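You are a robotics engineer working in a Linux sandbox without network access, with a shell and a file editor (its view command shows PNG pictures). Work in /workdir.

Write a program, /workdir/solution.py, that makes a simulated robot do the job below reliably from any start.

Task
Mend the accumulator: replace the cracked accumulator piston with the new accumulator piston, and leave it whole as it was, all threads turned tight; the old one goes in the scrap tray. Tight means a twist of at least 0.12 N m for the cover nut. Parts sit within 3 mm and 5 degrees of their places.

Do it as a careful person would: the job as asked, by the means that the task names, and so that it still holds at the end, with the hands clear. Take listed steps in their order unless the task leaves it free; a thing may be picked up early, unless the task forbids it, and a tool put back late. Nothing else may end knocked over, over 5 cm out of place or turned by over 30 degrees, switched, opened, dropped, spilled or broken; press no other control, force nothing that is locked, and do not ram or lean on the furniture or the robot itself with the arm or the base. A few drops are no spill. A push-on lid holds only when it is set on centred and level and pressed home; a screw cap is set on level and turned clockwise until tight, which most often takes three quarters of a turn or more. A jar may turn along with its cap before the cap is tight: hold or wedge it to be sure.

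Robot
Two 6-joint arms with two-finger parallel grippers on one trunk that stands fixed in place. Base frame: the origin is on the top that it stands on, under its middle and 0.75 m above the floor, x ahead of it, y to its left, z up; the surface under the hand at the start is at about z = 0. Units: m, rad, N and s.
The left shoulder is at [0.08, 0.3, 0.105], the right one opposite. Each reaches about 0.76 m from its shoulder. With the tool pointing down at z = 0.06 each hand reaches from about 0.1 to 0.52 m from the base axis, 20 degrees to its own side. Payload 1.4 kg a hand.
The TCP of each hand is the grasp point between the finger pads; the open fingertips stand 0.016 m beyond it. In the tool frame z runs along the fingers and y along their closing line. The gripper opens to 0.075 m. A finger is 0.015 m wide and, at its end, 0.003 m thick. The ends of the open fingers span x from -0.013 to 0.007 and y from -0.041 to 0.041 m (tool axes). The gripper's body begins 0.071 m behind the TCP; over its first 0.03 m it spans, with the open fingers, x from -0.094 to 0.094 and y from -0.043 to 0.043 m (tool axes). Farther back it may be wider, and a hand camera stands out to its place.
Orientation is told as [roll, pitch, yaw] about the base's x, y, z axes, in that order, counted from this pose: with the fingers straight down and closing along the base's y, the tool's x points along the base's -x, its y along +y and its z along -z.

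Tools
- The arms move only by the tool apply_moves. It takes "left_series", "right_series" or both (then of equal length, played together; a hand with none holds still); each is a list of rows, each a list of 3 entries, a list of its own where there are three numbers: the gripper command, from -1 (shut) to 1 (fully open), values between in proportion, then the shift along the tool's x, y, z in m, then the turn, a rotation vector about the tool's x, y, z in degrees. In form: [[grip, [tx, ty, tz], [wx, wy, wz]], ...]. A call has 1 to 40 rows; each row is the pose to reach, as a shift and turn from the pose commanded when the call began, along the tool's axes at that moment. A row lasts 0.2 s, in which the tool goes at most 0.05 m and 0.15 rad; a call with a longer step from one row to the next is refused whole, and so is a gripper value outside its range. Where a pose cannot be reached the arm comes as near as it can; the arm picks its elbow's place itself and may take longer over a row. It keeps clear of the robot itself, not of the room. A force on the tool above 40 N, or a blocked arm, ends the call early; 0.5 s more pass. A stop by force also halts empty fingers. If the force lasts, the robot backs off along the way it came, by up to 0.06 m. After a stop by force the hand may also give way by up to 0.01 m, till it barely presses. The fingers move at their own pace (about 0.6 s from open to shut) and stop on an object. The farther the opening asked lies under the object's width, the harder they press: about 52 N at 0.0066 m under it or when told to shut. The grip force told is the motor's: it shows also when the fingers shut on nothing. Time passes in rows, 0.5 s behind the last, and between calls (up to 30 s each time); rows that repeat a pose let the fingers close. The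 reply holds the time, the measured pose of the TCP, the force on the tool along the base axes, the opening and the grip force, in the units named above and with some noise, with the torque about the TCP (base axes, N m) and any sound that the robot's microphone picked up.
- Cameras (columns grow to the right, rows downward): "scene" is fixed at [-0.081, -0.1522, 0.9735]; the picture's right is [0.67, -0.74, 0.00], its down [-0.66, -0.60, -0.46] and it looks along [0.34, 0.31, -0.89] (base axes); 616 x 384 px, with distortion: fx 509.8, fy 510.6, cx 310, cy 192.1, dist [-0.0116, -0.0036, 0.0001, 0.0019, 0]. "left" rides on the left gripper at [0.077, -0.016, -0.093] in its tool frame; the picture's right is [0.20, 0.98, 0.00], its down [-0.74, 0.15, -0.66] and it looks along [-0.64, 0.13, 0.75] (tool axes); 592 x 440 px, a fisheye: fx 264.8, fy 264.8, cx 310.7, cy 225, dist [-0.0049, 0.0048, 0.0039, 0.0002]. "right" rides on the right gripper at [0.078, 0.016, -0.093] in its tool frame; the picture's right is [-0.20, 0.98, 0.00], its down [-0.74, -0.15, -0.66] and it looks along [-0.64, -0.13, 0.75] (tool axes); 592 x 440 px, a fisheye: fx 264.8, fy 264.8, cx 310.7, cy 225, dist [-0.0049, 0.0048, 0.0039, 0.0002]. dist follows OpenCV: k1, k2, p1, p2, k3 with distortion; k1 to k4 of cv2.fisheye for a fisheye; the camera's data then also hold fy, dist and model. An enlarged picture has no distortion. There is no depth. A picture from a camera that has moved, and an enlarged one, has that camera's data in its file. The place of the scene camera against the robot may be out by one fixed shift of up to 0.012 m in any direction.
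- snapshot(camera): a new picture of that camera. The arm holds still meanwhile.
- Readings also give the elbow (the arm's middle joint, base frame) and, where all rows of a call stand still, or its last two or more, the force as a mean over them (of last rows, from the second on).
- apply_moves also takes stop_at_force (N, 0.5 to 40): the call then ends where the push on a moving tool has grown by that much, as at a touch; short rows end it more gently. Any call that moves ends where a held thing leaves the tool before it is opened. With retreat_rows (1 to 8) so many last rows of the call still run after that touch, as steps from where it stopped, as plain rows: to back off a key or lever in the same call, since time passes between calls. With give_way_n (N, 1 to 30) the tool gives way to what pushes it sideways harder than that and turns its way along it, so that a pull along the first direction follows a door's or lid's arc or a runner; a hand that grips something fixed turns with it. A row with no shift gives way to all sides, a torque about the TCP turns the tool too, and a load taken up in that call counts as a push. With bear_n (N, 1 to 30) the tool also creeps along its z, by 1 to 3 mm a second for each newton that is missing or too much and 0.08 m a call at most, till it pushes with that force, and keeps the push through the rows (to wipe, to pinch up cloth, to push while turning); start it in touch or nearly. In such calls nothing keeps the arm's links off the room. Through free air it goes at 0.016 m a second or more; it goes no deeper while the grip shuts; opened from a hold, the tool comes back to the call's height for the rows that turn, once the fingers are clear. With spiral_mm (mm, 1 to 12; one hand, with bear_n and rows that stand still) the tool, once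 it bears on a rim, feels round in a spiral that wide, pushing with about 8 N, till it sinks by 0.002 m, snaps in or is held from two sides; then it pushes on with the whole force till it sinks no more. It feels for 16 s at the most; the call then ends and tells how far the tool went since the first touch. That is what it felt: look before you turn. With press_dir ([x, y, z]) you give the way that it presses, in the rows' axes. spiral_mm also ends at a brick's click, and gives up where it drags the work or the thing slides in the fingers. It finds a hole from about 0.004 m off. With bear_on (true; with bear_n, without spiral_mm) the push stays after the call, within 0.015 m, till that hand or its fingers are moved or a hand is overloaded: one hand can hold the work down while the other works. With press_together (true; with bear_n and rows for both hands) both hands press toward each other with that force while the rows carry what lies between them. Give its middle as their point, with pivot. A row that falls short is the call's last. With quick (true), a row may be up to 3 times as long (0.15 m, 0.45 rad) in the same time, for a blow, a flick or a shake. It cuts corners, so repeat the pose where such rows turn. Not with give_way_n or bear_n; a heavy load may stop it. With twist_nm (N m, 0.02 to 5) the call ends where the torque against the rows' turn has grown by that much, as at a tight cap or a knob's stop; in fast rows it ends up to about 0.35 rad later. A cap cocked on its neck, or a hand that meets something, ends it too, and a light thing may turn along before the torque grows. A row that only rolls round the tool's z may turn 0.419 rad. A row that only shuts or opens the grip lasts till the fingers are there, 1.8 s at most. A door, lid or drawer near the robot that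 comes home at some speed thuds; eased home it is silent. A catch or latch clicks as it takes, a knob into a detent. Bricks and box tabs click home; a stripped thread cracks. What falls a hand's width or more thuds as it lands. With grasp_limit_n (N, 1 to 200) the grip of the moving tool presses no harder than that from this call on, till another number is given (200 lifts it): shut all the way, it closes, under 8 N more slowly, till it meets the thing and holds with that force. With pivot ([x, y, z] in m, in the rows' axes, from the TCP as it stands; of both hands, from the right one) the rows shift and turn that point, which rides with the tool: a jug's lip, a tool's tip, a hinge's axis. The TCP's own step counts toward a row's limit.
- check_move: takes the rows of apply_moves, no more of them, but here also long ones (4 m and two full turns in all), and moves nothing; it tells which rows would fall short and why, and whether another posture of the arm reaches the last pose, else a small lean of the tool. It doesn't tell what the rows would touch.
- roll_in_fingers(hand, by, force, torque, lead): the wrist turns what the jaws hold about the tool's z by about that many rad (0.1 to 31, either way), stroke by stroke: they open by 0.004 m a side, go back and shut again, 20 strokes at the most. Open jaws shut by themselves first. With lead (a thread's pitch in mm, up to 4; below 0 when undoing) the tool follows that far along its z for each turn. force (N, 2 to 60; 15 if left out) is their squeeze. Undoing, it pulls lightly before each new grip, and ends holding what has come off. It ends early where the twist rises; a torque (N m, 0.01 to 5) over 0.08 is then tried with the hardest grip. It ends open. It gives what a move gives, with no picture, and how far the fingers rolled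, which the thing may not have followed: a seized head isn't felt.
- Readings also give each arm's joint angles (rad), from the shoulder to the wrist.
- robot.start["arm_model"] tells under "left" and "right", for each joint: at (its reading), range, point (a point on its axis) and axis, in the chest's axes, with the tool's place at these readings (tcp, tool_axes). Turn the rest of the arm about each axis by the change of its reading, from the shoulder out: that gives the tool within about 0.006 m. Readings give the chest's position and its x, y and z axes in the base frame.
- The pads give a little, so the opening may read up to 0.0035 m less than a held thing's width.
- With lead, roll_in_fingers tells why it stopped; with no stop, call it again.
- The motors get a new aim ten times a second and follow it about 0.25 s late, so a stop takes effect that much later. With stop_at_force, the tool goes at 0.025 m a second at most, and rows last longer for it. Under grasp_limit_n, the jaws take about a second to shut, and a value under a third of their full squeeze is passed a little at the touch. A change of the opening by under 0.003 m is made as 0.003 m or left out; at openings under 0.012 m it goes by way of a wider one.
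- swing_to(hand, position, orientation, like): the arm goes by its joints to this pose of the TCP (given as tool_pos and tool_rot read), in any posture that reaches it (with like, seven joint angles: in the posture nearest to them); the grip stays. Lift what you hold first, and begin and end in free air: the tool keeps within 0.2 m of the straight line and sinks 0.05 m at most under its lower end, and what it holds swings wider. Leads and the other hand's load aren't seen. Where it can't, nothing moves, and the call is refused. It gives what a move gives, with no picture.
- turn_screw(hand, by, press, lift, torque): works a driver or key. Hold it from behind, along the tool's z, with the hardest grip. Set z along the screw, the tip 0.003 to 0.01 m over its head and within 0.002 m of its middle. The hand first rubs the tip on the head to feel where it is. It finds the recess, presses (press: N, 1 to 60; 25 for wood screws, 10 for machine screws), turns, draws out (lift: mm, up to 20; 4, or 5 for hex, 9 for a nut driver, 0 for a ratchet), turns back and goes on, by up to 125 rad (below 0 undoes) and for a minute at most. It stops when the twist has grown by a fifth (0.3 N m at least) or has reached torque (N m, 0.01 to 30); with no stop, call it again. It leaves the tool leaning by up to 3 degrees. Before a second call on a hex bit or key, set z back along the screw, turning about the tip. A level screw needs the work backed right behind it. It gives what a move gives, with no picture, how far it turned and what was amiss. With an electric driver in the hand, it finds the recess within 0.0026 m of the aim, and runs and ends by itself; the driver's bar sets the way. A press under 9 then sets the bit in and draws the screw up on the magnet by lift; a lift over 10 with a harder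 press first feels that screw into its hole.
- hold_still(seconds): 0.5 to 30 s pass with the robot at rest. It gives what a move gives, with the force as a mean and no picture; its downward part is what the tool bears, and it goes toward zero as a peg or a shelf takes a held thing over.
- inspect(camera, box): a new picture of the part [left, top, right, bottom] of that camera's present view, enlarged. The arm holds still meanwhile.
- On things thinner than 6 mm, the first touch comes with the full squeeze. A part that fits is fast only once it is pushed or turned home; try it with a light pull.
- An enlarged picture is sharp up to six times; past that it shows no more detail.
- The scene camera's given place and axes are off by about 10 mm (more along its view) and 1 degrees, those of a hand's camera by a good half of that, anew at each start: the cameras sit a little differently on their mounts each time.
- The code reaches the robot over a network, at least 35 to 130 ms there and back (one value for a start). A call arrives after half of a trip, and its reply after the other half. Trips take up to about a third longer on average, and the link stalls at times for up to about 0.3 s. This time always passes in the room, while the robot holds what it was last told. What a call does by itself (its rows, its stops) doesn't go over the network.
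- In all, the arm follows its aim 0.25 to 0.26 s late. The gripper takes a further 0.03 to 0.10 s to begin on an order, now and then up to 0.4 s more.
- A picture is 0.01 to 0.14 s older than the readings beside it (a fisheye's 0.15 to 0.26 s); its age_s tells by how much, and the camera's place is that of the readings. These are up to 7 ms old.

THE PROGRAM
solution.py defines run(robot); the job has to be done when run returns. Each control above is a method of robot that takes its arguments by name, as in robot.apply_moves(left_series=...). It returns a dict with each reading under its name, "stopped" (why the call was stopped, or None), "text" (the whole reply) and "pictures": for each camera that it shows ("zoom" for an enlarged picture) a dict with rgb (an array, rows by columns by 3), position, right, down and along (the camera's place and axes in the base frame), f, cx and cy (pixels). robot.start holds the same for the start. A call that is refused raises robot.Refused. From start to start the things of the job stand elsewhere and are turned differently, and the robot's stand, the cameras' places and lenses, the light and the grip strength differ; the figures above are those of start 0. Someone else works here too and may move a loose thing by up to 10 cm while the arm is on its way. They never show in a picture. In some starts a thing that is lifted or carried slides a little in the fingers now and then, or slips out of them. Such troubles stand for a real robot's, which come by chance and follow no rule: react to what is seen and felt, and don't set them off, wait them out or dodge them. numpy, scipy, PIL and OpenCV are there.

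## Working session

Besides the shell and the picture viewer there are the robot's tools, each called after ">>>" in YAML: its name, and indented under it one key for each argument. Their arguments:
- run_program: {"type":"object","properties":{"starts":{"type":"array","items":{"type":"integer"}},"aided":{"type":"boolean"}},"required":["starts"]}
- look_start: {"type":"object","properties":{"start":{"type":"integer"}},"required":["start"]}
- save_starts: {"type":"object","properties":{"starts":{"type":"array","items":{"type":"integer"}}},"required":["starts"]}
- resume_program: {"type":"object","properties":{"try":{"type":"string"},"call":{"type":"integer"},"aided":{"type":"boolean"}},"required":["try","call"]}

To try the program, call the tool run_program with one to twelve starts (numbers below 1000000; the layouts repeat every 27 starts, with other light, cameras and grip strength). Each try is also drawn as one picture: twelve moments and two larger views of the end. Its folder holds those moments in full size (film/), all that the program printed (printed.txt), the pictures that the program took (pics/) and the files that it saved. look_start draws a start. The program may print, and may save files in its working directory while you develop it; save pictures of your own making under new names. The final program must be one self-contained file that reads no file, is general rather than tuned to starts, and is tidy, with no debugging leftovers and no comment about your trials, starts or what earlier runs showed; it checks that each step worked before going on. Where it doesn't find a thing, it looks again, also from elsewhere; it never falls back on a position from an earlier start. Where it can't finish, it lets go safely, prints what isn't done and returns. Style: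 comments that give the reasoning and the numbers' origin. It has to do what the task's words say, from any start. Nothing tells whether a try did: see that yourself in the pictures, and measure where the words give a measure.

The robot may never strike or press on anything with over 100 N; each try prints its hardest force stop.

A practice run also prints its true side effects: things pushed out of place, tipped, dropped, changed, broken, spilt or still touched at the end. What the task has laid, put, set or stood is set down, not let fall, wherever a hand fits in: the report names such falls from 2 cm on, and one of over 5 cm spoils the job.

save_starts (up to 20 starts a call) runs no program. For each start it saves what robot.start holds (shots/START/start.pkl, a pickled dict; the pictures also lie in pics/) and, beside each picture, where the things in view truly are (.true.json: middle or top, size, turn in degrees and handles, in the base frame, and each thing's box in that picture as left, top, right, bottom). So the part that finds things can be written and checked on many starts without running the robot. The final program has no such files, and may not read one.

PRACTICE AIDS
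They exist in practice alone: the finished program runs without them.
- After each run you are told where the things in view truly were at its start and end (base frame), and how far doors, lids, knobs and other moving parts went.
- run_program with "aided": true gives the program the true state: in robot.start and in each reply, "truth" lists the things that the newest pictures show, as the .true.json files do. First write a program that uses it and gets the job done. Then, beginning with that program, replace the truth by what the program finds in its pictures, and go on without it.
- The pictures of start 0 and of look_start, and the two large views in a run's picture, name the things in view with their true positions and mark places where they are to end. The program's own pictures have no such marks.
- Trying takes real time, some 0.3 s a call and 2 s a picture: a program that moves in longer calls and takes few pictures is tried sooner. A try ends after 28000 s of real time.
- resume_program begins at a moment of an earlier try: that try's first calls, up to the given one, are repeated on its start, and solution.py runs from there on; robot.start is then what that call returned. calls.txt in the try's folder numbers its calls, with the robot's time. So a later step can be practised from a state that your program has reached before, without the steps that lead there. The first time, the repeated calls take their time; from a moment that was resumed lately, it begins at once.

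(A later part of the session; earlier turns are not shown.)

```bash
cd /workdir; cat src/c_vision.py src/d_arm.py
```

```text
# ---------------------------------------------------------------- finding outlines in pictures

HIDDEN = 0.25           # the rating of what is out of sight, which speaks neither for nor against


class View:
    """An enlarged picture with its gradients. pose is the camera's; blockers (shape, pose) hide what is behind."""

    def __init__(self, picture, pose):
        self.rgb, self.f = picture["rgb"], picture["f"]
        self.centre, self.size = np.array([picture["cx"], picture["cy"]]), np.array(self.rgb.shape[1::-1])
        self.pose, self.blockers, self.maps = pose, [], {}
        self.smooth = cv2.GaussianBlur(self.rgb.astype(np.float32), (0, 0), 0.8)
        light = self.smooth.mean(2)
        self.level = np.percentile(light, 40)       # the table is the commonest thing, and a dark one
        table = np.median(self.smooth[np.abs(light - self.level) <= 0.2 * self.level], axis=0) + 4
        self.cast = table / table.mean()
        # Contrast is taken against the local brightness, so that edges in shadow count alike.
        level = 32 * (cv2.blur(light, (31, 31))[..., None] + 25)
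        self.gx, self.gy = cv2.Scharr(self.smooth, -1, 1, 0) / level, cv2.Scharr(self.smooth, -1, 0, 1) / level

    def pixel(self, points):
        p = (points - self.pose[:3, 3]) @ self.pose[:3, :3]
        return self.f * p[..., :2] / np.maximum(p[..., 2:], 1e-3) + self.centre

    def shows(self, points, grow=0.0006):
        uv = self.pixel(points)
        seen = (uv > 3).all(-1) & (uv < self.size - 4).all(-1)
        for shape, T in self.blockers:
            seen &= ~shape.hides(put(inv(T), self.pose[:3, 3]), put(inv(T), points), grow)
        return seen

    def outline(self, shape, T):
        """The edge points (the shape's own frame) that face the camera, their pixels and normals."""
        points, tangents = shape.edges(put(np.linalg.inv(T), self.pose[:3, 3]))
        uv = self.pixel(put(T, points))
        return points, uv, unit(self.pixel(put(T, points + 1e-4 * tangents)) - uv)[:, ::-1] * [1, -1]

    def share(self, shape, T):
        """How much of that outline nothing hides."""
        return self.shows(put(T, self.outline(shape, T)[0])).mean()

    def colours(self):
        """Brightness, redness and yellowness against the table's grey, which takes out light and cast."""
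        r, g, b = np.moveaxis((self.smooth + 4) / (self.level + 4) / self.cast, 2, 0)
        return (r + g + b) / 3, (r - g) / (r + g + b), (g - b) / (r + g + b)

    def edge_maps(self, slack):
        """For eight directions, how surely such an edge passes within slack pixels."""
        if slack in self.maps:
            return list(self.maps[slack])
        maps = self.maps.setdefault(slack, [])
        disc = cv2.getStructuringElement(cv2.MORPH_ELLIPSE, (2 * round(slack) + 1,) * 2)
        for angle in np.arange(8) * np.pi / 8:
            c, s = float(np.cos(angle)), float(np.sin(angle))
            across, along = self.gx * c + self.gy * s, self.gy * c - self.gx * s
            edge = np.maximum(np.sqrt((across ** 2).mean(2)) - 2 * np.sqrt((along ** 2).mean(2)), 0) ** 2
            maps.append(cv2.GaussianBlur(cv2.dilate(edge / (edge + 0.025 ** 2), disc), (0, 0), 0.7 * slack))
        return list(maps)


def camera_pose(picture):
    U, _, V = np.linalg.svd(np.array([picture["right"], picture["down"], picture["along"]]).T)
    return frame(U @ V, picture["position"])


def sample(image, uv):
    return cv2.remap(image, uv.astype(np.float32), None, cv2.INTER_LINEAR, borderMode=cv2.BORDER_REPLICATE)


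def above(value, limit, softness):
    return np.clip(0.5 + (value - limit) / (2 * softness), 0, 1)


# How well a pixel's brightness, redness and yellowness suit each material (0 to 1).
def grey(light, red, yellow):
    return above(0.06, np.hypot(red, yellow), 0.025)


def bare(light, red, yellow):
    return grey(light, red, yellow) * above(2.0, light, 0.25)


def white(light, red, yellow):
    return grey(light, red, yellow) * above(light, 1.35, 0.2)


def brass(light, red, yellow):
    return above(yellow, 0.07, 0.03) * above(yellow, 0.8 * red, 0.03)


def brown(light, red, yellow):
    return above(red + yellow, 0.07, 0.03) * above(0.3, red, 0.05)


def scarlet(light, red, yellow):
    return above(red, 0.15, 0.06) * above(0.07, yellow, 0.04)


def rate(view, shape, poses, shifts, pitch, tint=None, alone=True):
    """How much the picture looks like the shape (0 to 1), for each of the poses and each shift.

    The outline has to lie on edges. With a tint, the inside must also have that colour, and round a
    thing that stands alone there must be bare table, which rules out the leaflet's prints of it.
    """
    middle = poses[0][:3, 3] + shifts.mean(0)
    distance = np.linalg.norm(middle - view.pose[:3, 3])
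    maps = view.edge_maps(max(1.0, round(pitch * view.f / distance) / 2))
    if tint:
        colours = view.colours()
        maps += [tint(*colours), bare(*colours)]
    u, v = np.meshgrid(*(np.arange(4, n, 8) for n in view.size))
    rays = np.c_[(np.c_[u.ravel(), v.ravel()] - view.centre) / view.f, np.ones(u.size)] @ view.pose[:3, :3].T
    reach = (put(poses[0], shape.middle)[2] - view.pose[2, 3]) / np.minimum(rays[:, 2:], -0.05)
    seen = view.shows(view.pose[:3, 3] + rays * np.abs(reach), 0.001).reshape(u.shape)
    seen = cv2.resize(seen.astype(np.uint8), tuple(view.size), interpolation=cv2.INTER_NEAREST)
    maps = np.pad(np.where(seen, np.array(maps), HIDDEN), ((0, 0), (1, 1), (1, 1)), constant_values=HIDDEN)

    scores = np.zeros((len(poses), len(shifts)))
    # Which edges show is worked out once for all the shifts within about 13 degrees of view.
    cells = np.unique(np.round((shifts - shifts.mean(0)) / (0.23 * distance)), axis=0, return_inverse=True)[1].ravel()
    for cell in range(cells.max() + 1):
        some = shifts[cells == cell]

        def mean(layer, points):
            uv = np.clip(view.pixel(points + some[:, None]) + 1.5, 0, view.size + 1).astype(int)
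            return maps[layer, uv[..., 1], uv[..., 0]].mean(1) if len(points) else 0.0

        for k, T in enumerate(poses):
            there = frame(p=some.mean(0)) @ T
            points, _, normal = view.outline(shape, there)
            few = slice(None, None, 1 + len(points) // 150)
            sector = np.round(np.arctan2(normal[:, 1], normal[:, 0]) / np.pi * 8).astype(int) % 8
            score = mean(sector[few], put(T, points[few]))
            if tint:
                spokes, eye = points[few][::2] - shape.middle, put(inv(there), view.pose[:3, 3])
                rim = shape.middle + 1.1 * spokes + 0.003 * unit(spokes)
                rim = rim[~shape.hides(eye, eye + 2 * (rim - eye), 0.0015)]
                score = score * np.minimum(mean(8, put(T, shape.middle + 0.75 * spokes)) / 0.6, 1)
                score = score * (np.minimum(mean(9, put(T, rim)) / 0.6, 1) if alone else 1)
            scores[k, cells == cell] = score
    return scores


def peaks(view, uv, normal, reach, keep=5):
    """Along each normal, the offsets (px) and strengths of the strongest edges within reach."""
    offsets, along = np.arange(-reach, reach + 1.0), normal[:, ::-1] * [1, -1]
    slope = 0
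    for k in (-1.5, 0, 1.5):
        at = uv[:, None] + offsets[None, :, None] * normal[:, None] + k * along[:, None]
        slope = slope + (sample(view.gx, at) * normal[:, None, :1] + sample(view.gy, at) * normal[:, None, 1:]) / 3
    edge = np.sqrt((slope ** 2).mean(2))
    left, mid, right = edge[:, :-2], edge[:, 1:-1], edge[:, 2:]
    top = np.where((mid > left) & (mid >= right), mid, 0)
    best = np.argsort(-top, 1)[:, :keep]
    vertex = (0.5 * (left - right) / np.minimum(left - 2 * mid + right, -1e-9)).clip(-0.5, 0.5)
    return offsets[1:-1][best] + np.take_along_axis(vertex, best, 1), np.take_along_axis(top, best, 1)


def pull(offsets, strengths, now, width):
    """Where the nearby edges draw each point to, and how surely (0 to 1)."""
    weight = strengths / (strengths + 0.03) * np.exp(-0.5 * ((offsets - now[:, None]) / width) ** 2)
    total = weight.sum(1)
    return (weight * offsets).sum(1) / (total + 1e-9), total / (total + 0.1)


def fit(terms, T, sigma, first=None, widths=(5, 3.5, 2.5, 1.5, 1, 0.7)):
    """Moves a pose T till the outlines of terms (view, shape) lie on edges.

    sigma says how far it may go (shifts and turns in the shape's own axes), first is a better guess
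    to begin from, and the catch narrows through widths (px). Gives the pose and the share of the
    outline that lies on a clear edge.
    """
    # The size is a seventh unknown: it is all that one picture tells of distance, and must not count for too much.
    sigma = np.r_[sigma, terms[0][1].slack / terms[0][1].radius]
    x = np.zeros(7) if first is None else np.r_[gap(inv(T) @ first), 0]

    def pose(x):
        return T @ step(x[:6]) @ np.diag([1 + x[6]] * 3 + [1])

    for width in widths:
        marks = []
        for view, shape in terms:
            outline = view.outline(shape, pose(x))
            seen = view.shows(put(pose(x), outline[0]))
            if seen.sum() < 12:
                return T, 0.0
            marks.append((view, *(part[seen] for part in outline)))
        found = [peaks(view, uv, normal, int(3 * width + 3)) for view, _, uv, normal in marks]
        offsets, strengths = (np.concatenate(part) for part in zip(*found))

        def moved(x):
            at = pose(x)
            return np.concatenate([((view.pixel(put(at, points)) - uv) * normal).sum(1)
                                   for view, points, uv, normal in marks])

        J = np.array([(moved(x + 1e-6 * e) - moved(x)) / 1e-6 for e in np.eye(7)]).T
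        for _ in range(8):
            now = moved(x)
            aim, weight = pull(offsets, strengths, now, width)
            weight = weight / (2 * width + 1) ** 2
            x = x + np.linalg.solve(J.T @ (J * weight[:, None]) + np.diag(sigma ** -2),
                                    J.T @ (weight * (aim - now)) - x / sigma ** 2)
    near = np.abs(offsets - moved(x)[:, None]) < 1.5
    return T @ step(x[:6]), ((strengths * near).max(1) > 0.025).mean()


def search(view, shape, poses, shifts, pitch, sigma, tint=None, alone=True, tries=3):
    """The best of all poses and shifts, fitted: its pose and its rating."""
    scores = rate(view, shape, poses, shifts, pitch, tint, alone)
    found = []
    for _ in range(tries):
        k, n = np.unravel_index(scores.argmax(), scores.shape)
        T, _ = fit([(view, shape)], frame(p=shifts[n]) @ poses[k], sigma)
        found.append((T, rate(view, shape, [T], np.zeros((1, 3)), 0.001, tint, alone)[0, 0]))
        alike = [np.linalg.norm(gap(inv(poses[k]) @ P)[3:]) < 0.25 for P in poses]
        scores[np.ix_(alike, np.linalg.norm(shifts - shifts[n], axis=1) < 2.5 * pitch)] = 0
    return max(found, key=lambda result: result[1])

# ---------------------------------------------------------------- one arm

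JOINTS = [0, 1, 3, 4, 5, 6]             # the readings' third joint is a fixed one
# Friction holds each joint till its aim lies this far off (rad; measured by reversing each joint).
STICK = np.array([0.006, 0.020, 0.012, 0.012, 0.0125, 0.012])
# A run-up: more than each joint's backlash of 0.005 rad, and some 6 mm downward for the hand.
RUN_UP = np.array([0.010, 0.010, 0.012, -0.022, 0.010, 0.010])
FULL = 0.075                            # the gripper's opening


class Stuck(Exception):
    """The job cannot go on; the text says why."""


class Beyond(Stuck):
    """This arm cannot do a thing, but the other one might."""


class Amiss(Stuck):
    """Something is not as it should be, but the step may work if it begins anew."""


def read_tool(reply, side):
    return frame(Rot.from_euler("xyz", reply[side + "_tool_rot"]).as_matrix() @ DOWN, reply[side + "_tool_pos"])


class Chain:
    """An arm's kinematics, from the robot's own model of it."""

    def __init__(self, start, side):
        model = start["arm_model"][side]
        chest = frame(np.array(start["chest axes"]).T, start["chest position"])
        self.rest, self.range = np.array(model["at"])[JOINTS], np.array(model["range"])[JOINTS].T
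        self.points = put(chest, np.array(model["point"])[JOINTS])
        self.axes = unit(np.array(model["axis"])[JOINTS]) @ chest[:3, :3].T
        U, _, V = np.linalg.svd(np.array(model["tool_axes"]).T)
        self.home, self.base = chest @ frame(U @ V, model["tcp"]), self.points[0, :2]

    def links(self, q):
        """The tool's pose, with the point and the axis of each joint."""
        T, points, axes = np.eye(4), [], []
        turns = Rot.from_rotvec(self.axes * (q - self.rest)[:, None]).as_matrix()
        for p, a, R in zip(self.points, self.axes, turns):
            points.append(put(T, p))
            axes.append(T[:3, :3] @ a)
            T = T @ frame(R, p - R @ p)
        return T @ self.home, np.array(points), np.array(axes)

    def tool(self, q):
        return self.links(q)[0]

    def joints(self, T, q):
        """The joint angles near q that give the pose T, limits aside; None if there are none."""
        for _ in range(25):
            now, points, axes = self.links(q)
            miss = np.r_[T[:3, 3] - now[:3, 3], Rot.from_matrix(T[:3, :3] @ now[:3, :3].T).as_rotvec()]
            if np.abs(miss).max() < 1e-5:
                return q
            J = np.c_[np.cross(axes, now[:3, 3] - points), axes].T
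            change = np.linalg.solve(J.T @ J + 1e-7 * np.eye(6), J.T @ miss)
            q = q + change * min(1, 0.4 / np.abs(change).max())
        return None

    def refined(self, T, q):
        """As joints(), for a pose that q nearly gives; with the elbow stretched, q itself has to do."""
        found = self.joints(T, q)
        return q if found is None else found

    def bearing(self, p):
        return azimuth(p[:2] - self.base)

    def span(self, p):
        return np.linalg.norm(p[:2] - self.base)

    def polar(self, T):
        """Bearing, distance, height, lean (two parts) and roll: paths run straight in these."""
        b = self.bearing(T[:3, 3])
        R = turn(0, 0, -b) @ T[:3, :3] @ DOWN
        lean = unit(np.array([-R[1, 2], R[0, 2]])) * np.arccos(min(1, R[2, 2]))
        return np.r_[b, self.span(T[:3, 3]), T[2, 3], lean, yaw_of(frame(turn(*-lean, 0) @ R))]

    def cartesian(self, u):
        return frame(turn(0, 0, u[0]) @ turn(u[3], u[4], 0) @ turn(0, 0, u[5]) @ DOWN,
                     np.r_[self.base + u[1] * np.array([np.cos(u[0]), np.sin(u[0])]), u[2]])


class Hand:
    """Moves one arm to true poses.

    The joints truly stand at their readings plus an offset, which is learnt from pictures of the
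    bolted-down accumulator. Each aim is put ahead of the wanted angle by the joint's friction and
    by its sag under load, which is learnt from where it comes to rest.
    """

    def __init__(self, robot, side):
        self.robot, self.side, self.chain = robot, side, Chain(robot.start, side)
        self.offset, self.sag, self.way = np.zeros((3, 6))
        self._read(robot.start)
        self.aim, self.opening = self.chain.tool(self.q), self.width
        self.adrift, self.ready = True, False       # see settle(); ready once camera and offsets are measured
        self.lens, self.casts = robot.start["pictures"][side], []
        self.mount = inv(read_tool(robot.start, side)) @ camera_pose(self.lens)

    def _read(self, reply):
        self.reply = reply
        self.q = self.chain.refined(read_tool(reply, self.side), np.array(reply[self.side + "_joint angles"])[JOINTS])
        self.width = reply[self.side + "_grip_width"]

    @property
    def pose(self):
        return self.chain.tool(self.q + self.offset)

    def _joints(self, u):
        """The readings for a polar pose, or None where the wrist's pitch or the elbow forbids it."""
        guess = self.chain.rest.copy()
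        guess[[0, 5]] = self.chain.axes[0, 2] * u[[0, 5]] * [1, -1]        # the two arms are mirrored
        q = self.chain.joints(self.chain.cartesian(u), guess)
        if q is not None:
            q = q - self.offset
            # Room is left for the friction's lead, and the elbow stays clear of being stretched.
            if q[3] < self.chain.range[1, 3] - 0.03 and q[2] > 0.3:
                return q
        return None

    def _solve(self, u):
        """Far out and high up the fingers cannot point down: leans them outward as little as will do."""
        q, low, high = self._joints(u), 0.0, 0.9
        for _ in range(0 if q is not None else 8):
            lean = (low + high) / 2
            found = self._joints(u - [0, 0, 0, 0, lean, 0])
            q, low, high = (q, lean, high) if found is None else (found, low, lean)
        if q is None:
            raise Beyond("a place is out of the arm's reach")
        return q

    def _rows(self, poses):
        grip = float(np.clip(2 * self.opening / FULL - 1, -1, 1))
        rows, last = [], np.zeros(3)
        for T in poses:
            d = gap(inv(self.aim) @ T)
            other = d[3:] - 2 * np.pi * unit(d[3:])         # the same turn, past half a circle
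            last = other if np.linalg.norm(other - last) < np.linalg.norm(d[3:] - last) else d[3:]
            rows.append([grip, d[:3].tolist(), np.degrees(last).tolist()])
        return {self.side + "_series": rows}

    def _send(self, aims, **options):
        """Plays poses as rows, split to a row's limits (0.05 m, 0.15 rad; thrice that if quick)."""
        limit = np.array([0.045, 0.135]) * (3 if options.get("quick") else 1)
        poses = []
        for A, B in zip([self.aim] + aims, aims):
            d = gap(inv(A) @ B)
            n = max(1, int(np.ceil((np.linalg.norm(d.reshape(2, 3), axis=1) / limit).max())))
            poses += [A @ step(d * (k + 1) / n) for k in range(n)]
        for k in range(0, len(poses), 40):
            self._read(self.robot.apply_moves(**self._rows(poses[k:k + 40]), **options))
            self.aim = poses[k:k + 40][-1]
            if self.reply["stopped"] or "out of reach" in self.reply["text"]:
                self.aim, self.adrift = self.chain.tool(self.q), True
                return False
        return True

    def settle(self):
        """Rows count from the commanded pose, which a stop leaves known only roughly: sets it anew, if it can."""
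        aim, like = self._aim(self.q), np.insert(self.q, 2, 0).tolist()
        with suppress(self.robot.Refused):
            self._read(self.robot.swing_to(hand=self.side, position=aim[:3, 3].tolist(), like=like,
                                           orientation=Rot.from_matrix(aim[:3, :3] @ DOWN).as_euler("xyz").tolist()))
            self.aim, self.adrift = aim, False

    def _way(self, goals, pace, swing):
        """The polar poses along a way through goals, at most pace (m) and swing (rad) apart."""
        way = [self.chain.polar(self.pose)]
        for goal in goals:
            a, b = way[-1], self.chain.polar(goal)
            d = b - a
            length = np.linalg.norm(d[:3] * [max(a[1], b[1]), 1, 1])
            n = int(np.ceil(max(length / pace, (abs(d[0] + d[5]) + 2 * np.linalg.norm(d[3:5])) / swing, 1e-6)))
            way += [a + d * (k + 1) / n for k in range(n)] + [b]    # the repeat keeps the corner
        return way

    def _path(self, goals, pace, swing):
        return np.array([self.q] + [self._solve(u) for u in self._way(goals, pace, swing)[1:]])

    def holds(self, T, lean=0.0):
        """Whether the arm takes that pose with no more than so much lean added."""
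        return any(self._joints(self.chain.polar(T) - [0, 0, 0, 0, a, 0]) is not None for a in {0.0, lean})

    def poses(self, *goals):
        """The poses that the hand passes on its way through the goals."""
        return [self.chain.cartesian(u) for u in self._way(goals, 0.025, 0.2)]

    def can(self, *goals):
        """Whether the way through the goals is in reach and clear of the robot itself."""
        try:
            q = self._path(goals, 0.05, 0.3)[1:]
        except Beyond:
            return False
        if ((q < self.chain.range[0]) | (q > self.chain.range[1])).any():
            return False
        # The aims stray from these poses by some mm. So the way is tried 8 mm nearer to the arm's
        # foot, and its end also about 1 cm farther out and to both sides.
        poses = [self.chain.cartesian(self.chain.polar(self.chain.tool(a)) - [0, 0.008, 0, 0, 0, 0])
                 for a in q[::-1 - len(q) // 37][::-1]]
        strays = [(0.025, 0, 0, 0, 0, 0), (-0.025, 0, 0, 0, 0, 0), (0, 0.027, -0.04, 0, 0, 0)]
        rows = self._rows(poses + [self.chain.tool(q[-1] + stray) for stray in strays])
        return "every row is in reach" in self.robot.check_move(**rows)["text"]

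    def move(self, *goals, pace=0.03, swing=0.25, exact=False, **options):
        """Goes through the goals; False if it was stopped.

        An exact move ends with a short run-up from above, in which each joint always turns the same
        way. Friction and backlash then repeat, so that its miss can be learnt for the next one.
        """
        q = self._path(goals, pace, swing)
        if exact:
            q = np.r_[q[:-2], q[-1] - np.outer([1, 1, 1, 0.6, 0.3, 0], RUN_UP)]
        aims = []
        for before, angles in zip(q, q[1:]):
            self.way = np.clip(self.way + (angles - before) / 0.0015, -1, 1)    # reverses within 3 mrad
            aims.append(self._aim(angles + self.way * STICK))
        if swing > 0.135:
            options["quick"] = True
        done = self._send(aims, **options)
        if done and exact:
            self.sag = np.clip(self.sag + 0.9 * (q[-1] - self.q), -0.04, 0.04)
        return done

    def _aim(self, q):
        return self.chain.tool(np.clip(q + self.sag, *(self.chain.range + [[0.004], [-0.004]])))

    def grip(self, opening):
        if opening != self.opening:
            self.opening = opening
            self._send([self.aim])

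    def twist(self, angle):
        """Rolls the aim on, clockwise as seen from above, and holds it there for a steady reading."""
        self._send([self.aim @ flat(0, 0, 0, angle)] * 3)

    def correct(self, change):
        """Takes in that the hand truly lies at change @ pose."""
        self.offset = self.chain.refined(change @ self.pose, self.q + self.offset) - self.q

    def look(self, at, radius):
        """An enlarged picture of the space within radius of a point, by the fisheye's law."""
        d = put(inv(self.pose @ self.mount), at)
        uv = self.lens["f"] * np.arctan2(np.linalg.norm(d[:2]), d[2]) * unit(d[:2]) + [self.lens["cx"], self.lens["cy"]]
        half, size = self.lens["f"] * np.arcsin(min(radius / np.linalg.norm(d), 0.6)), self.lens["rgb"].shape[1::-1]
        uv = np.clip(uv, half / 2, size - half / 2)
        part = np.clip([uv - half, uv + half], 0, size).astype(int).ravel().tolist()
        view = View(self.robot.inspect(camera=self.side, box=part)["pictures"]["zoom"], self.pose @ self.mount)
        self.casts.append(view.cast)
        view.cast = np.median(self.casts, axis=0)       # a close-up may show no table at all
        return view

    def calibrate(self):
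        """The camera's given place is up to 20 mm off; the fingers that it sees tell where it is."""
        terms = []
        for opening in (FULL, 0.040, 0.014):
            self.grip(opening)
            view = self.look(put(self.pose, (-0.004, 0, -0.006)), 0.05)
            view.pose = self.mount
            terms.append((view, make_fingers(self.width)))
        shifts = lattice([0.028] * 3, 0.0014)
        scores = sum(rate(view, shape, [np.eye(4)], shifts, 0.0014)[0] for view, shape in terms)
        tool, match = fit(terms, np.eye(4), [0.008] * 3 + [0.006] * 3, frame(p=shifts[scores.argmax()]))
        say("calibrate %.2f" % match, mm(tool))  #D
        if match > 0.8:
            self.mount = inv(tool) @ self.mount
        return match > 0.8
```

```bash
cd /workdir; cat src/e_bench.py
```

```text
# ---------------------------------------------------------------- the things, and where they are

TRAVEL = 0.098          # what moves about stays this high: 16 mm over the accumulator's top
TIP, PAD = 0.016, 0.012     # the fingertips, and the middle of a grip, lie this far beyond the TCP
SIDE = 0.45             # the wall is 0.56 m or more to the side, and the gripper reaches 0.1 m from its TCP
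CELL = 0.005
# How far a fit may move a thing from its guess: shifts (m), tilts and turn (rad).
STANDING = (0.005, 0.005, 0.003, 0.015, 0.015, 0.15)
LYING = (0.003, 0.003, 0.003, 0.1, 0.1, 0.1)
TILTED = (0.005, 0.005, 0.005, 0.1, 0.1, 0.15)
ASKEW = (0.01, 0.01, 0.01, 0.06, 0.06, 0.06)
SIGHTED = (0.005, 0.005, 0.005, 0.02, 0.02, 0.02)
GRIPPED = (0.0012, 0.0012, 0.003, 0.03, 0.03, 0.08)
SEATED = (0.0006, 0.0006, 0.002, 0.01, 0.01, 0.15)
# Things rate 0.55 to 0.95. Look-alikes rate under 0.3 on the table, and up to 0.65 among the
# accumulator's many edges; an overturned nut rates up to 0.72 as an upright one.
SEEN, PERCHED, SURE = 0.45, 0.7, 0.8


def lies_on_side(T):
    return abs(T[2, 2]) < 0.7


class Thing:
    """A loose thing. It looks the same after a turn by period (0 if it is round).

    It is taken with the TCP grip above its foot, from that opening, and then reads width. seat is
    its place in the accumulator's frame, and falls are the ways it can lie other than upright.
    """

    def __init__(self, name, shape, tint, period, grip=0.0, opening=0.0, width=(0, 0), seat=None, falls=()):
        self.name, self.shape, self.tint, self.period = name, shape, tint, period
        self.grip, self.jaws, self.seat, self.falls = grip, (opening, width), seat, falls
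        self.pitch = max(0.0015, 0.08 * shape.radius)       # of a search for it
        self.pose, self.fitted = None, seat is not None     # pose: where it was last seen
        self.level = 0.0                                    # the height of what it lies on

    @property
    def centre(self):
        return put(self.pose, self.shape.middle)

    @property
    def upright(self):
        return self.pose[2, 2] > 0.7

    @property
    def by_disc(self):
        """Whether it is a fallen piston: that lies over its stem, and is taken across its disc of 55 mm."""
        return self.shape is PISTON and self.pose is not None and not self.upright

    @property
    def opening(self):
        return 0.062 if self.by_disc else self.jaws[0]

    @property
    def width(self):
        return (0.051, 0.057) if self.by_disc else self.jaws[1]

    def turns(self, T):
        """T and its turns on the spot, so close that the outline moves by little more than a search's pitch."""
        period, spot = 2 * np.pi if lies_on_side(T) else self.period, frame(p=put(T, self.shape.middle))
        n = int(np.ceil(period * self.shape.radius / (1.5 * self.pitch)))
        return [spot @ flat(0, 0, 0, wrap(k * period / n, period)) @ inv(spot) @ T for k in range(n)] or [T]

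    def square(self, yaw):
        """The heading nearest to yaw at which the pads lie flat against it."""
        if lies_on_side(self.pose):
            return yaw + wrap(azimuth(self.pose[:3, 2]) - yaw, np.pi)
        if self.shape is NUT:
            return yaw + wrap(azimuth(self.pose[:3, 0]) - yaw, self.period)
        return yaw

    def head_first(self, T):
        """Whether it lies with its top where the fingers at T point, so that they would turn it head down."""
        return self.shape is not SPRING and lies_on_side(self.pose) and T[:3, 2] @ self.pose[:3, 2] > 0.4

    def grasp(self, yaw, lean):
        """The hand's pose on it. On a fallen part the fingertips end just above the table, or the tray's rim."""
        if self.upright or self.by_disc:
            p = put(self.pose, (0, 0, 0.004 if self.by_disc else self.grip - PAD))
        else:
            p = np.r_[self.centre[:2], put(self.pose, self.shape.points)[:, 2].min() + 0.0075]
        return stance(p, yaw, lean) @ flat(0, 0, -PAD)


class Bench:
    """What is known of the work place, and the looks that keep it true.

    The accumulator is bolted down, so its pose (base) fixes the frame of all other poses.
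    """

    def __init__(self, robot):
        self.hands = [Hand(robot, "left"), Hand(robot, "right")]
        self.main = self.hand = self.hands[0]       # the arm for the accumulator, and the one now at work
        self.base, self.leaflets, self.knocks = None, [], 0
        # The grips leave the fingertips 3 to 4 mm above whatever lies round each fitted part. The
        # widths are the parts' own, less up to 3.5 mm for the pads; a nut may be held by its flange.
        self.nuts = [Thing("cover nut", NUT, brass, np.pi / 3, 0.0205, 0.028, (0.0128, 0.0195), flat(*c, DECK),
                           [NUT.tipped(np.pi), NUT.tipped(1.75, np.pi / 6)]) for c in circle(STUD_R, 3)]
        self.cover = Thing("cover", COVER, grey, THIRD, 0.027, 0.056, (0.034, 0.040), flat(0, 0, SEAT))
        self.spring = Thing("spring", SPRING, brass, 0, 0.028, 0.044, (0.020, 0.026), flat(0, 0, SPRING_Z),
                            [SPRING.tipped(np.pi / 2)])
        self.old, self.new = (Thing(name, PISTON, tint, 0, 0.043, 0.040, (0.0128, 0.0175), flat(0, 0, PISTON_Z),
                                    [PISTON.tipped(2.25), PISTON.tipped(np.pi / 2)])
                              for name, tint in (("cracked piston", brown), ("new piston", white)))
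        self.new.fitted = False
        self.tray = Thing("scrap tray", TRAY, scarlet, np.pi)
        self.things = self.nuts + [self.cover, self.spring, self.old, self.new, self.tray]
        # The thing in the fingers, and its pose in the tool's frame: when it was gripped, and now.
        self.load, self.gripped, self.held = None, None, None
        # The table in cells of 5 mm, those seen to be bare or behind paper, and where parts are to be laid.
        self.cells = (lattice((0.3, 0.6, 0), CELL) + (0.3, 0, 0)).reshape(121, 241, 3)
        self.bare, self.paper = np.zeros((2, 121, 241), np.uint8)
        self.places = {}

    @property
    def body(self):
        return CLOSED_BODY if self.cover.fitted else OPEN_BODY

    def solids(self, *but):
        """Shape and pose of all that stands about, save the things named."""
        solids = [(t.shape, t.pose) for t in self.things if t not in (self.load, *but)]
        solids += [(OPEN_BODY, self.base)] * (OPEN_BODY not in but) + [(LEAFLET, T) for T in self.leaflets]
        return [(shape, T) for shape, T in solids if T is not None]

    def clearance(self, T, opening, *but):
        """How near the hand at T comes to what stands about."""
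        points = put(T, hand_points(opening))
        return min(shape.distance(put(inv(at), points)).min() for shape, at in self.solids(*but))

    def leeway(self, poses):
        """How near hand and load come to a leaflet, the only thing that they cannot pass over."""
        points = hand_points(FULL)
        if self.load:
            points = np.r_[points, put(self.held, self.load.shape.points)]
        return min((LEAFLET.distance(put(inv(at) @ T, points)).min() for at in self.leaflets for T in poses), default=1)

    def dress(self, view, *but):
        """Tells a hand camera's view where it is and what stands in its way."""
        pose = self.hand.pose
        view.pose, view.blockers = pose @ self.hand.mount, self.solids(*but) + [(make_fingers(self.hand.width), pose)]
        if self.load and self.load not in but:
            view.blockers.append((self.load.shape, pose @ self.held))
        return view

    # ---- the accumulator

    def discover(self, p):
        """The pose at which a hand that is still degrees off sees the accumulator near p, and its rating."""
        hand, but = self.hand, (OPEN_BODY, self.cover, *self.nuts)
        yaws = np.arange(60) * np.pi / 30 if self.base is None else yaw_of(self.base) + np.array([-0.1, 0, 0.1])
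        shifts = np.concatenate([lattice((0.16, 0.16, 0), 0.005) + (0, 0, z) for z in (-0.02, 0, 0.02)])
        seen, _ = search(self.dress(hand.look(p, 0.3), *but), self.body, [flat(*p, yaw) for yaw in yaws],
                         shifts, 0.005, ASKEW, tries=4)
        note("discover", _, seen)  #D
        view = self.dress(hand.look(put(seen, (0, 0, 0.04)), 0.1), *but)
        thirds = [seen @ flat(0, 0, 0, k * THIRD) for k in range(3)]
        if self.base is None:
            seen = thirds[rate(view, PLATE, thirds, lattice([0.004] * 3, 0.002), 0.003).max(1).argmax()]
        return search(view, self.body, [seen], lattice([0.009] * 3, 0.003), 0.003, ASKEW)

    def anchor(self, sights):
        """Takes the least offsets of the joints (some 0.03 rad) that make the sights agree and stand level.

        Each sight is the joints' readings and the accumulator's pose in the tool's frame. Those of
        the first arm also fix where the accumulator is taken to be.
        """
        hand, first = self.hand, not any(hand.ready for hand in self.hands)
        seen = hand.pose @ sights[-1][1]
        base = flat(*seen[:2, 3], 0, yaw_of(seen)) if first else self.base

        def moved(x):
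            return base @ flat(x[6], x[7], 0, x[8]) if first else base

        def misfit(x):
            misses = [gap(inv(moved(x)) @ hand.chain.tool(q + x[:6]) @ T) for q, T in sights]
            return np.r_[(misses / np.repeat([0.001, 0.005], 3)).ravel(), x[:6] / 0.03, x[6:]]

        x = least_squares(misfit, np.zeros(9), x_scale=0.01, loss="soft_l1").x      # one poor sight must not rule
        hand.offset, self.base = x[:6], moved(x)
        for thing in self.things:
            if thing.fitted and first:
                thing.pose = self.base @ thing.seat
        say("   offsets", x[:6].round(3), mm(self.base), "misfit", misfit(x)[:-9].round(1))  #D

    def sight(self):
        """Looks at the accumulator, and corrects by it where the hand is and how it holds its load."""
        for _ in range(2):
            view = self.hand.look(put(self.base, (0, 0, 0.05)), 0.075)
            self.dress(view, OPEN_BODY, *[self.cover] * self.cover.fitted)
            for span, pitch, tries, enough in ((0.005, 0.0025, 1, 0.55), (0.027, 0.003, 3, 0.45)):
                shifts = lattice([span] * 3, pitch)
                seen, rating = search(view, self.body, [self.base], shifts, pitch, SIGHTED, tries=tries)
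                note("sight", rating, inv(self.base) @ seen)  #D
                # Hand and load hide up to half of it, so only the rest is judged.
                if HIDDEN + (rating - HIDDEN) / max(view.share(self.body, seen), 0.35) > enough:
                    self.hand.correct(self.base @ inv(seen))
                    if self.load:
                        self.measure(view)
                    return view
        raise Amiss("the accumulator cannot be made out")

    # ---- the parts

    def measure(self, view):
        """Finds the load in the fingers anew: it may have been pushed in a little, or slid out to their tips."""
        pose, load = self.hand.pose, self.load
        within = 2 * load.shape.middle[2] - (load.grip - TIP)
        shifts = np.outer(np.arange(-0.006, within + 0.004, 0.001), (0, 0, -1))
        self.dress(view, load)
        seen, rating = search(view, load.shape, [pose @ self.gripped], shifts, 0.0015, GRIPPED, tries=2)
        note("held " + load.name, rating, inv(pose) @ seen @ frame(DOWN))  #D
        if rating > 0.35 and view.share(load.shape, seen) > 0.4:
            self.held = inv(pose) @ seen

    def at_seat(self, view, thing):
        """Whether the picture shows a part in its seat, or a nut on its stud; notes its pose if so."""
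        rise = (FREE - DECK) * (thing in self.nuts)
        guess = self.base @ raised(thing.seat, rise / 2)
        tint, shape = brass if thing.tint is brass else None, {PISTON: STEM, COVER: BOSS}.get(thing.shape, thing.shape)
        seen, rating = search(self.dress(view, thing), shape, thing.turns(guess) if tint else [guess],
                              lattice((0, 0, rise / 2 + 0.001), 0.001), 0.001, SEATED, tint, False, 2)
        note("seat " + thing.name, rating, inv(self.base @ thing.seat) @ seen)  #D
        off = gap(inv(guess) @ seen)
        if rating < SEEN or np.linalg.norm(off[:2]) > 0.003 or abs(off[2]) > rise / 2 + 0.0025:
            return False
        thing.pose = seen
        return True

    def match(self, view, thing, guess, span, level):
        """The pose and rating of a thing that lies as in guess, but turned and moved by up to span.

        What has fallen onto the accumulator may lie 0.4 rad from level, which takes several fits to follow.
        """
        sigma = LYING if lies_on_side(guess) else TILTED if level > TRAY_FLOOR else STANDING
        seen, rating = search(view, thing.shape, thing.turns(guess), lattice((span, span, 0), thing.pitch),
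                              thing.pitch, sigma, thing.tint, level == 0)
        for _ in range(4 * (sigma is TILTED and rating > 0.35)):
            seen, rating = search(view, thing.shape, [seen], lattice((0.006, 0.006, 0.003), thing.pitch),
                                  thing.pitch, sigma, thing.tint, False, 2)
        note("spot %s %.0f" % (thing.name, span * 1000), rating, seen)  #D
        twins = [T for shape, T in self.solids(thing) if shape is thing.shape]
        return seen, rating * all(apart(T, seen) > thing.shape.radius for T in twins)

    def spot(self, thing, span):
        """Takes a close look at a thing: whether it is within span of where it last was. Notes its pose."""
        before, view = thing.centre, self.hand.look(thing.centre, thing.shape.radius + 0.035)
        seen, rating = self.match(self.dress(view, thing), thing, thing.pose, span, thing.level)
        if rating > SEEN:
            thing.pose = seen
        return rating > SEEN and np.linalg.norm((thing.centre - before)[:2]) < span

    def seek(self, view, thing, around, span, levels):
        """Whether the picture shows a thing near a point, lying in any way on one of those levels. Notes its pose."""
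        best = least = PERCHED if max(levels) > TRAY_FLOOR else SEEN
        yaw = 0 if thing.pose is None else yaw_of(thing.pose)
        self.dress(view, thing)
        for rest, level in product((np.eye(4), *thing.falls), levels):
            if best < SURE:
                seen, rating = self.match(view, thing, flat(*around[:2], level, yaw) @ rest, span, level)
                if rating > best:
                    best, thing.pose, thing.level = rating, seen, level
        return best > least

    # ---- the table

    def chart(self, view):
        """Notes the cells that a picture shows as bare table (its own grey, without edges), and as paper."""
        eye, colours = view.pose[:3, 3], view.colours()
        near = np.linalg.norm(self.cells - eye, axis=2) < 2.2 * eye[2]      # flatter rays are too coarse
        near[near] = self.dress(view).shows(self.cells[near], 0.004)
        edges = cv2.blur(np.sqrt((view.gx ** 2 + view.gy ** 2).mean(2)), (7, 7))
        uv = view.pixel(self.cells[near])[None]
        self.bare[near] = (sample(bare(*colours), uv) > 0.5)[0] & (sample(edges, uv) < 0.035)[0]
        self.paper[near] = sample(colours[0], uv)[0] > 1.8

    def find_leaflets(self):
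        """A leaflet's foot is a straight line of 0.42 m, with bare table before it and paper behind.

        A wall's foot passes for one too, which does no harm.
        """
        grid, paper = lattice((0.5, 0.8, 0), CELL).reshape(201, -1, 3), self.paper.copy()

        def index(points):
            return (points - self.cells[0, 0])[..., 1::-1] / CELL + 1

        def best(T):
            def at(mask, depth):
                return sample(np.pad(mask, 1).astype(np.float32), index(put(T, grid + (depth, 0, 0))))

            edge = (at(paper, 0.005) - at(paper, -0.005)) * at(self.bare, -0.025)
            length = cv2.blur(edge - at(self.bare, 0.005) - at(self.bare, 0.04), (85, 1)) * 85 * CELL
            return length.max(), T @ frame(p=grid.reshape(-1, 3)[length.argmax()])

        self.leaflets = []
        for _ in range(4):
            length, T = max((best(flat(0.3, 0, 0, yaw)) for yaw in np.arange(-1.1, 1.1, 0.02)), key=lambda b: b[0])
            say("leaflet %.2f" % length, mm(T))  #D
            if length < 0.12:       # no other pale thing is as long
                return
            self.leaflets.append(T)
            face = index(put(T, np.c_[box(-0.03, 0.3, -0.24, 0.24), np.zeros(4)])) - 1
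            cv2.fillConvexPoly(paper, face.astype(np.int32), 0)

    def margins(self, thing, places):
        """For each cell, the room that would be left round a part laid there and round the fingers."""
        cells, grid = self.cells.reshape(-1, 3), cv2.medianBlur(self.bare, 3)       # single cells are only stains
        free = cv2.distanceTransform(np.pad(grid, 1), cv2.DIST_L2, 5)[1:-1, 1:-1].ravel() * CELL
        # The open fingers take 28 mm, and the hand widens upward, so beside tall things it takes more.
        free = free - max(thing.shape.radius, 0.028)
        for shape, T in self.solids(thing) + [(t.shape, T) for t, T in places.items()]:
            if shape in (TRAY, LEAFLET):
                gaps = shape.distance(put(inv(T), cells))
            else:
                gaps = np.linalg.norm(cells[:, :2] - T[:2, 3], axis=1) - shape.radius
            free = np.minimum(free, gaps - max(thing.shape.radius, 0.043 if shape in (OPEN_BODY, LEAFLET) else 0.028))
        return free

    def plan(self, things, wanted, hands):
        """Gives parts places that these hands reach, with up to the margin wanted; returns the least margin.

        A place lies near the accumulator, and if it can where the fingers still get at the part,
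        straight down, after someone has moved it by 10 cm. The margin is also kept from the end of
        the arm's reach. The largest part chooses first.
        """
        cells = self.cells.reshape(-1, 3)
        x, y, _ = cells.T
        spans = np.array([np.linalg.norm(cells[:, :2] - hand.chain.base, axis=1) for hand in hands])
        usable = ((spans > 0.18) & (spans < 0.465 - wanted)).all(0) & (x > 0.13) & (np.abs(y) < SIDE)
        awkward = np.maximum(np.abs(spans - 0.29) - 0.05, 0).max(0) + np.maximum(0.2 - x, 0)
        cost = np.linalg.norm(cells - self.base[:3, 3], axis=1) + 8 * awkward
        for most in np.arange(wanted, 0.001, -0.006):
            places, least = {t: T for t, T in self.places.items() if t not in things}, most
            for thing in sorted(things, key=lambda t: -t.shape.radius):
                margins = np.where(usable, self.margins(thing, places), -1).clip(max=most)
                best = (cost - 40 * margins).argmin()       # 1 mm of margin is worth a detour of 4 cm
                places[thing], least = frame(p=cells[best]), min(least, margins[best])
            if least > 0.4 * most:
                self.places = places
                say("plan %.3f" % least, [(T[:2, 3] * 1000).round().tolist() for T in places.values()])  #D
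                return least
        return 0
```

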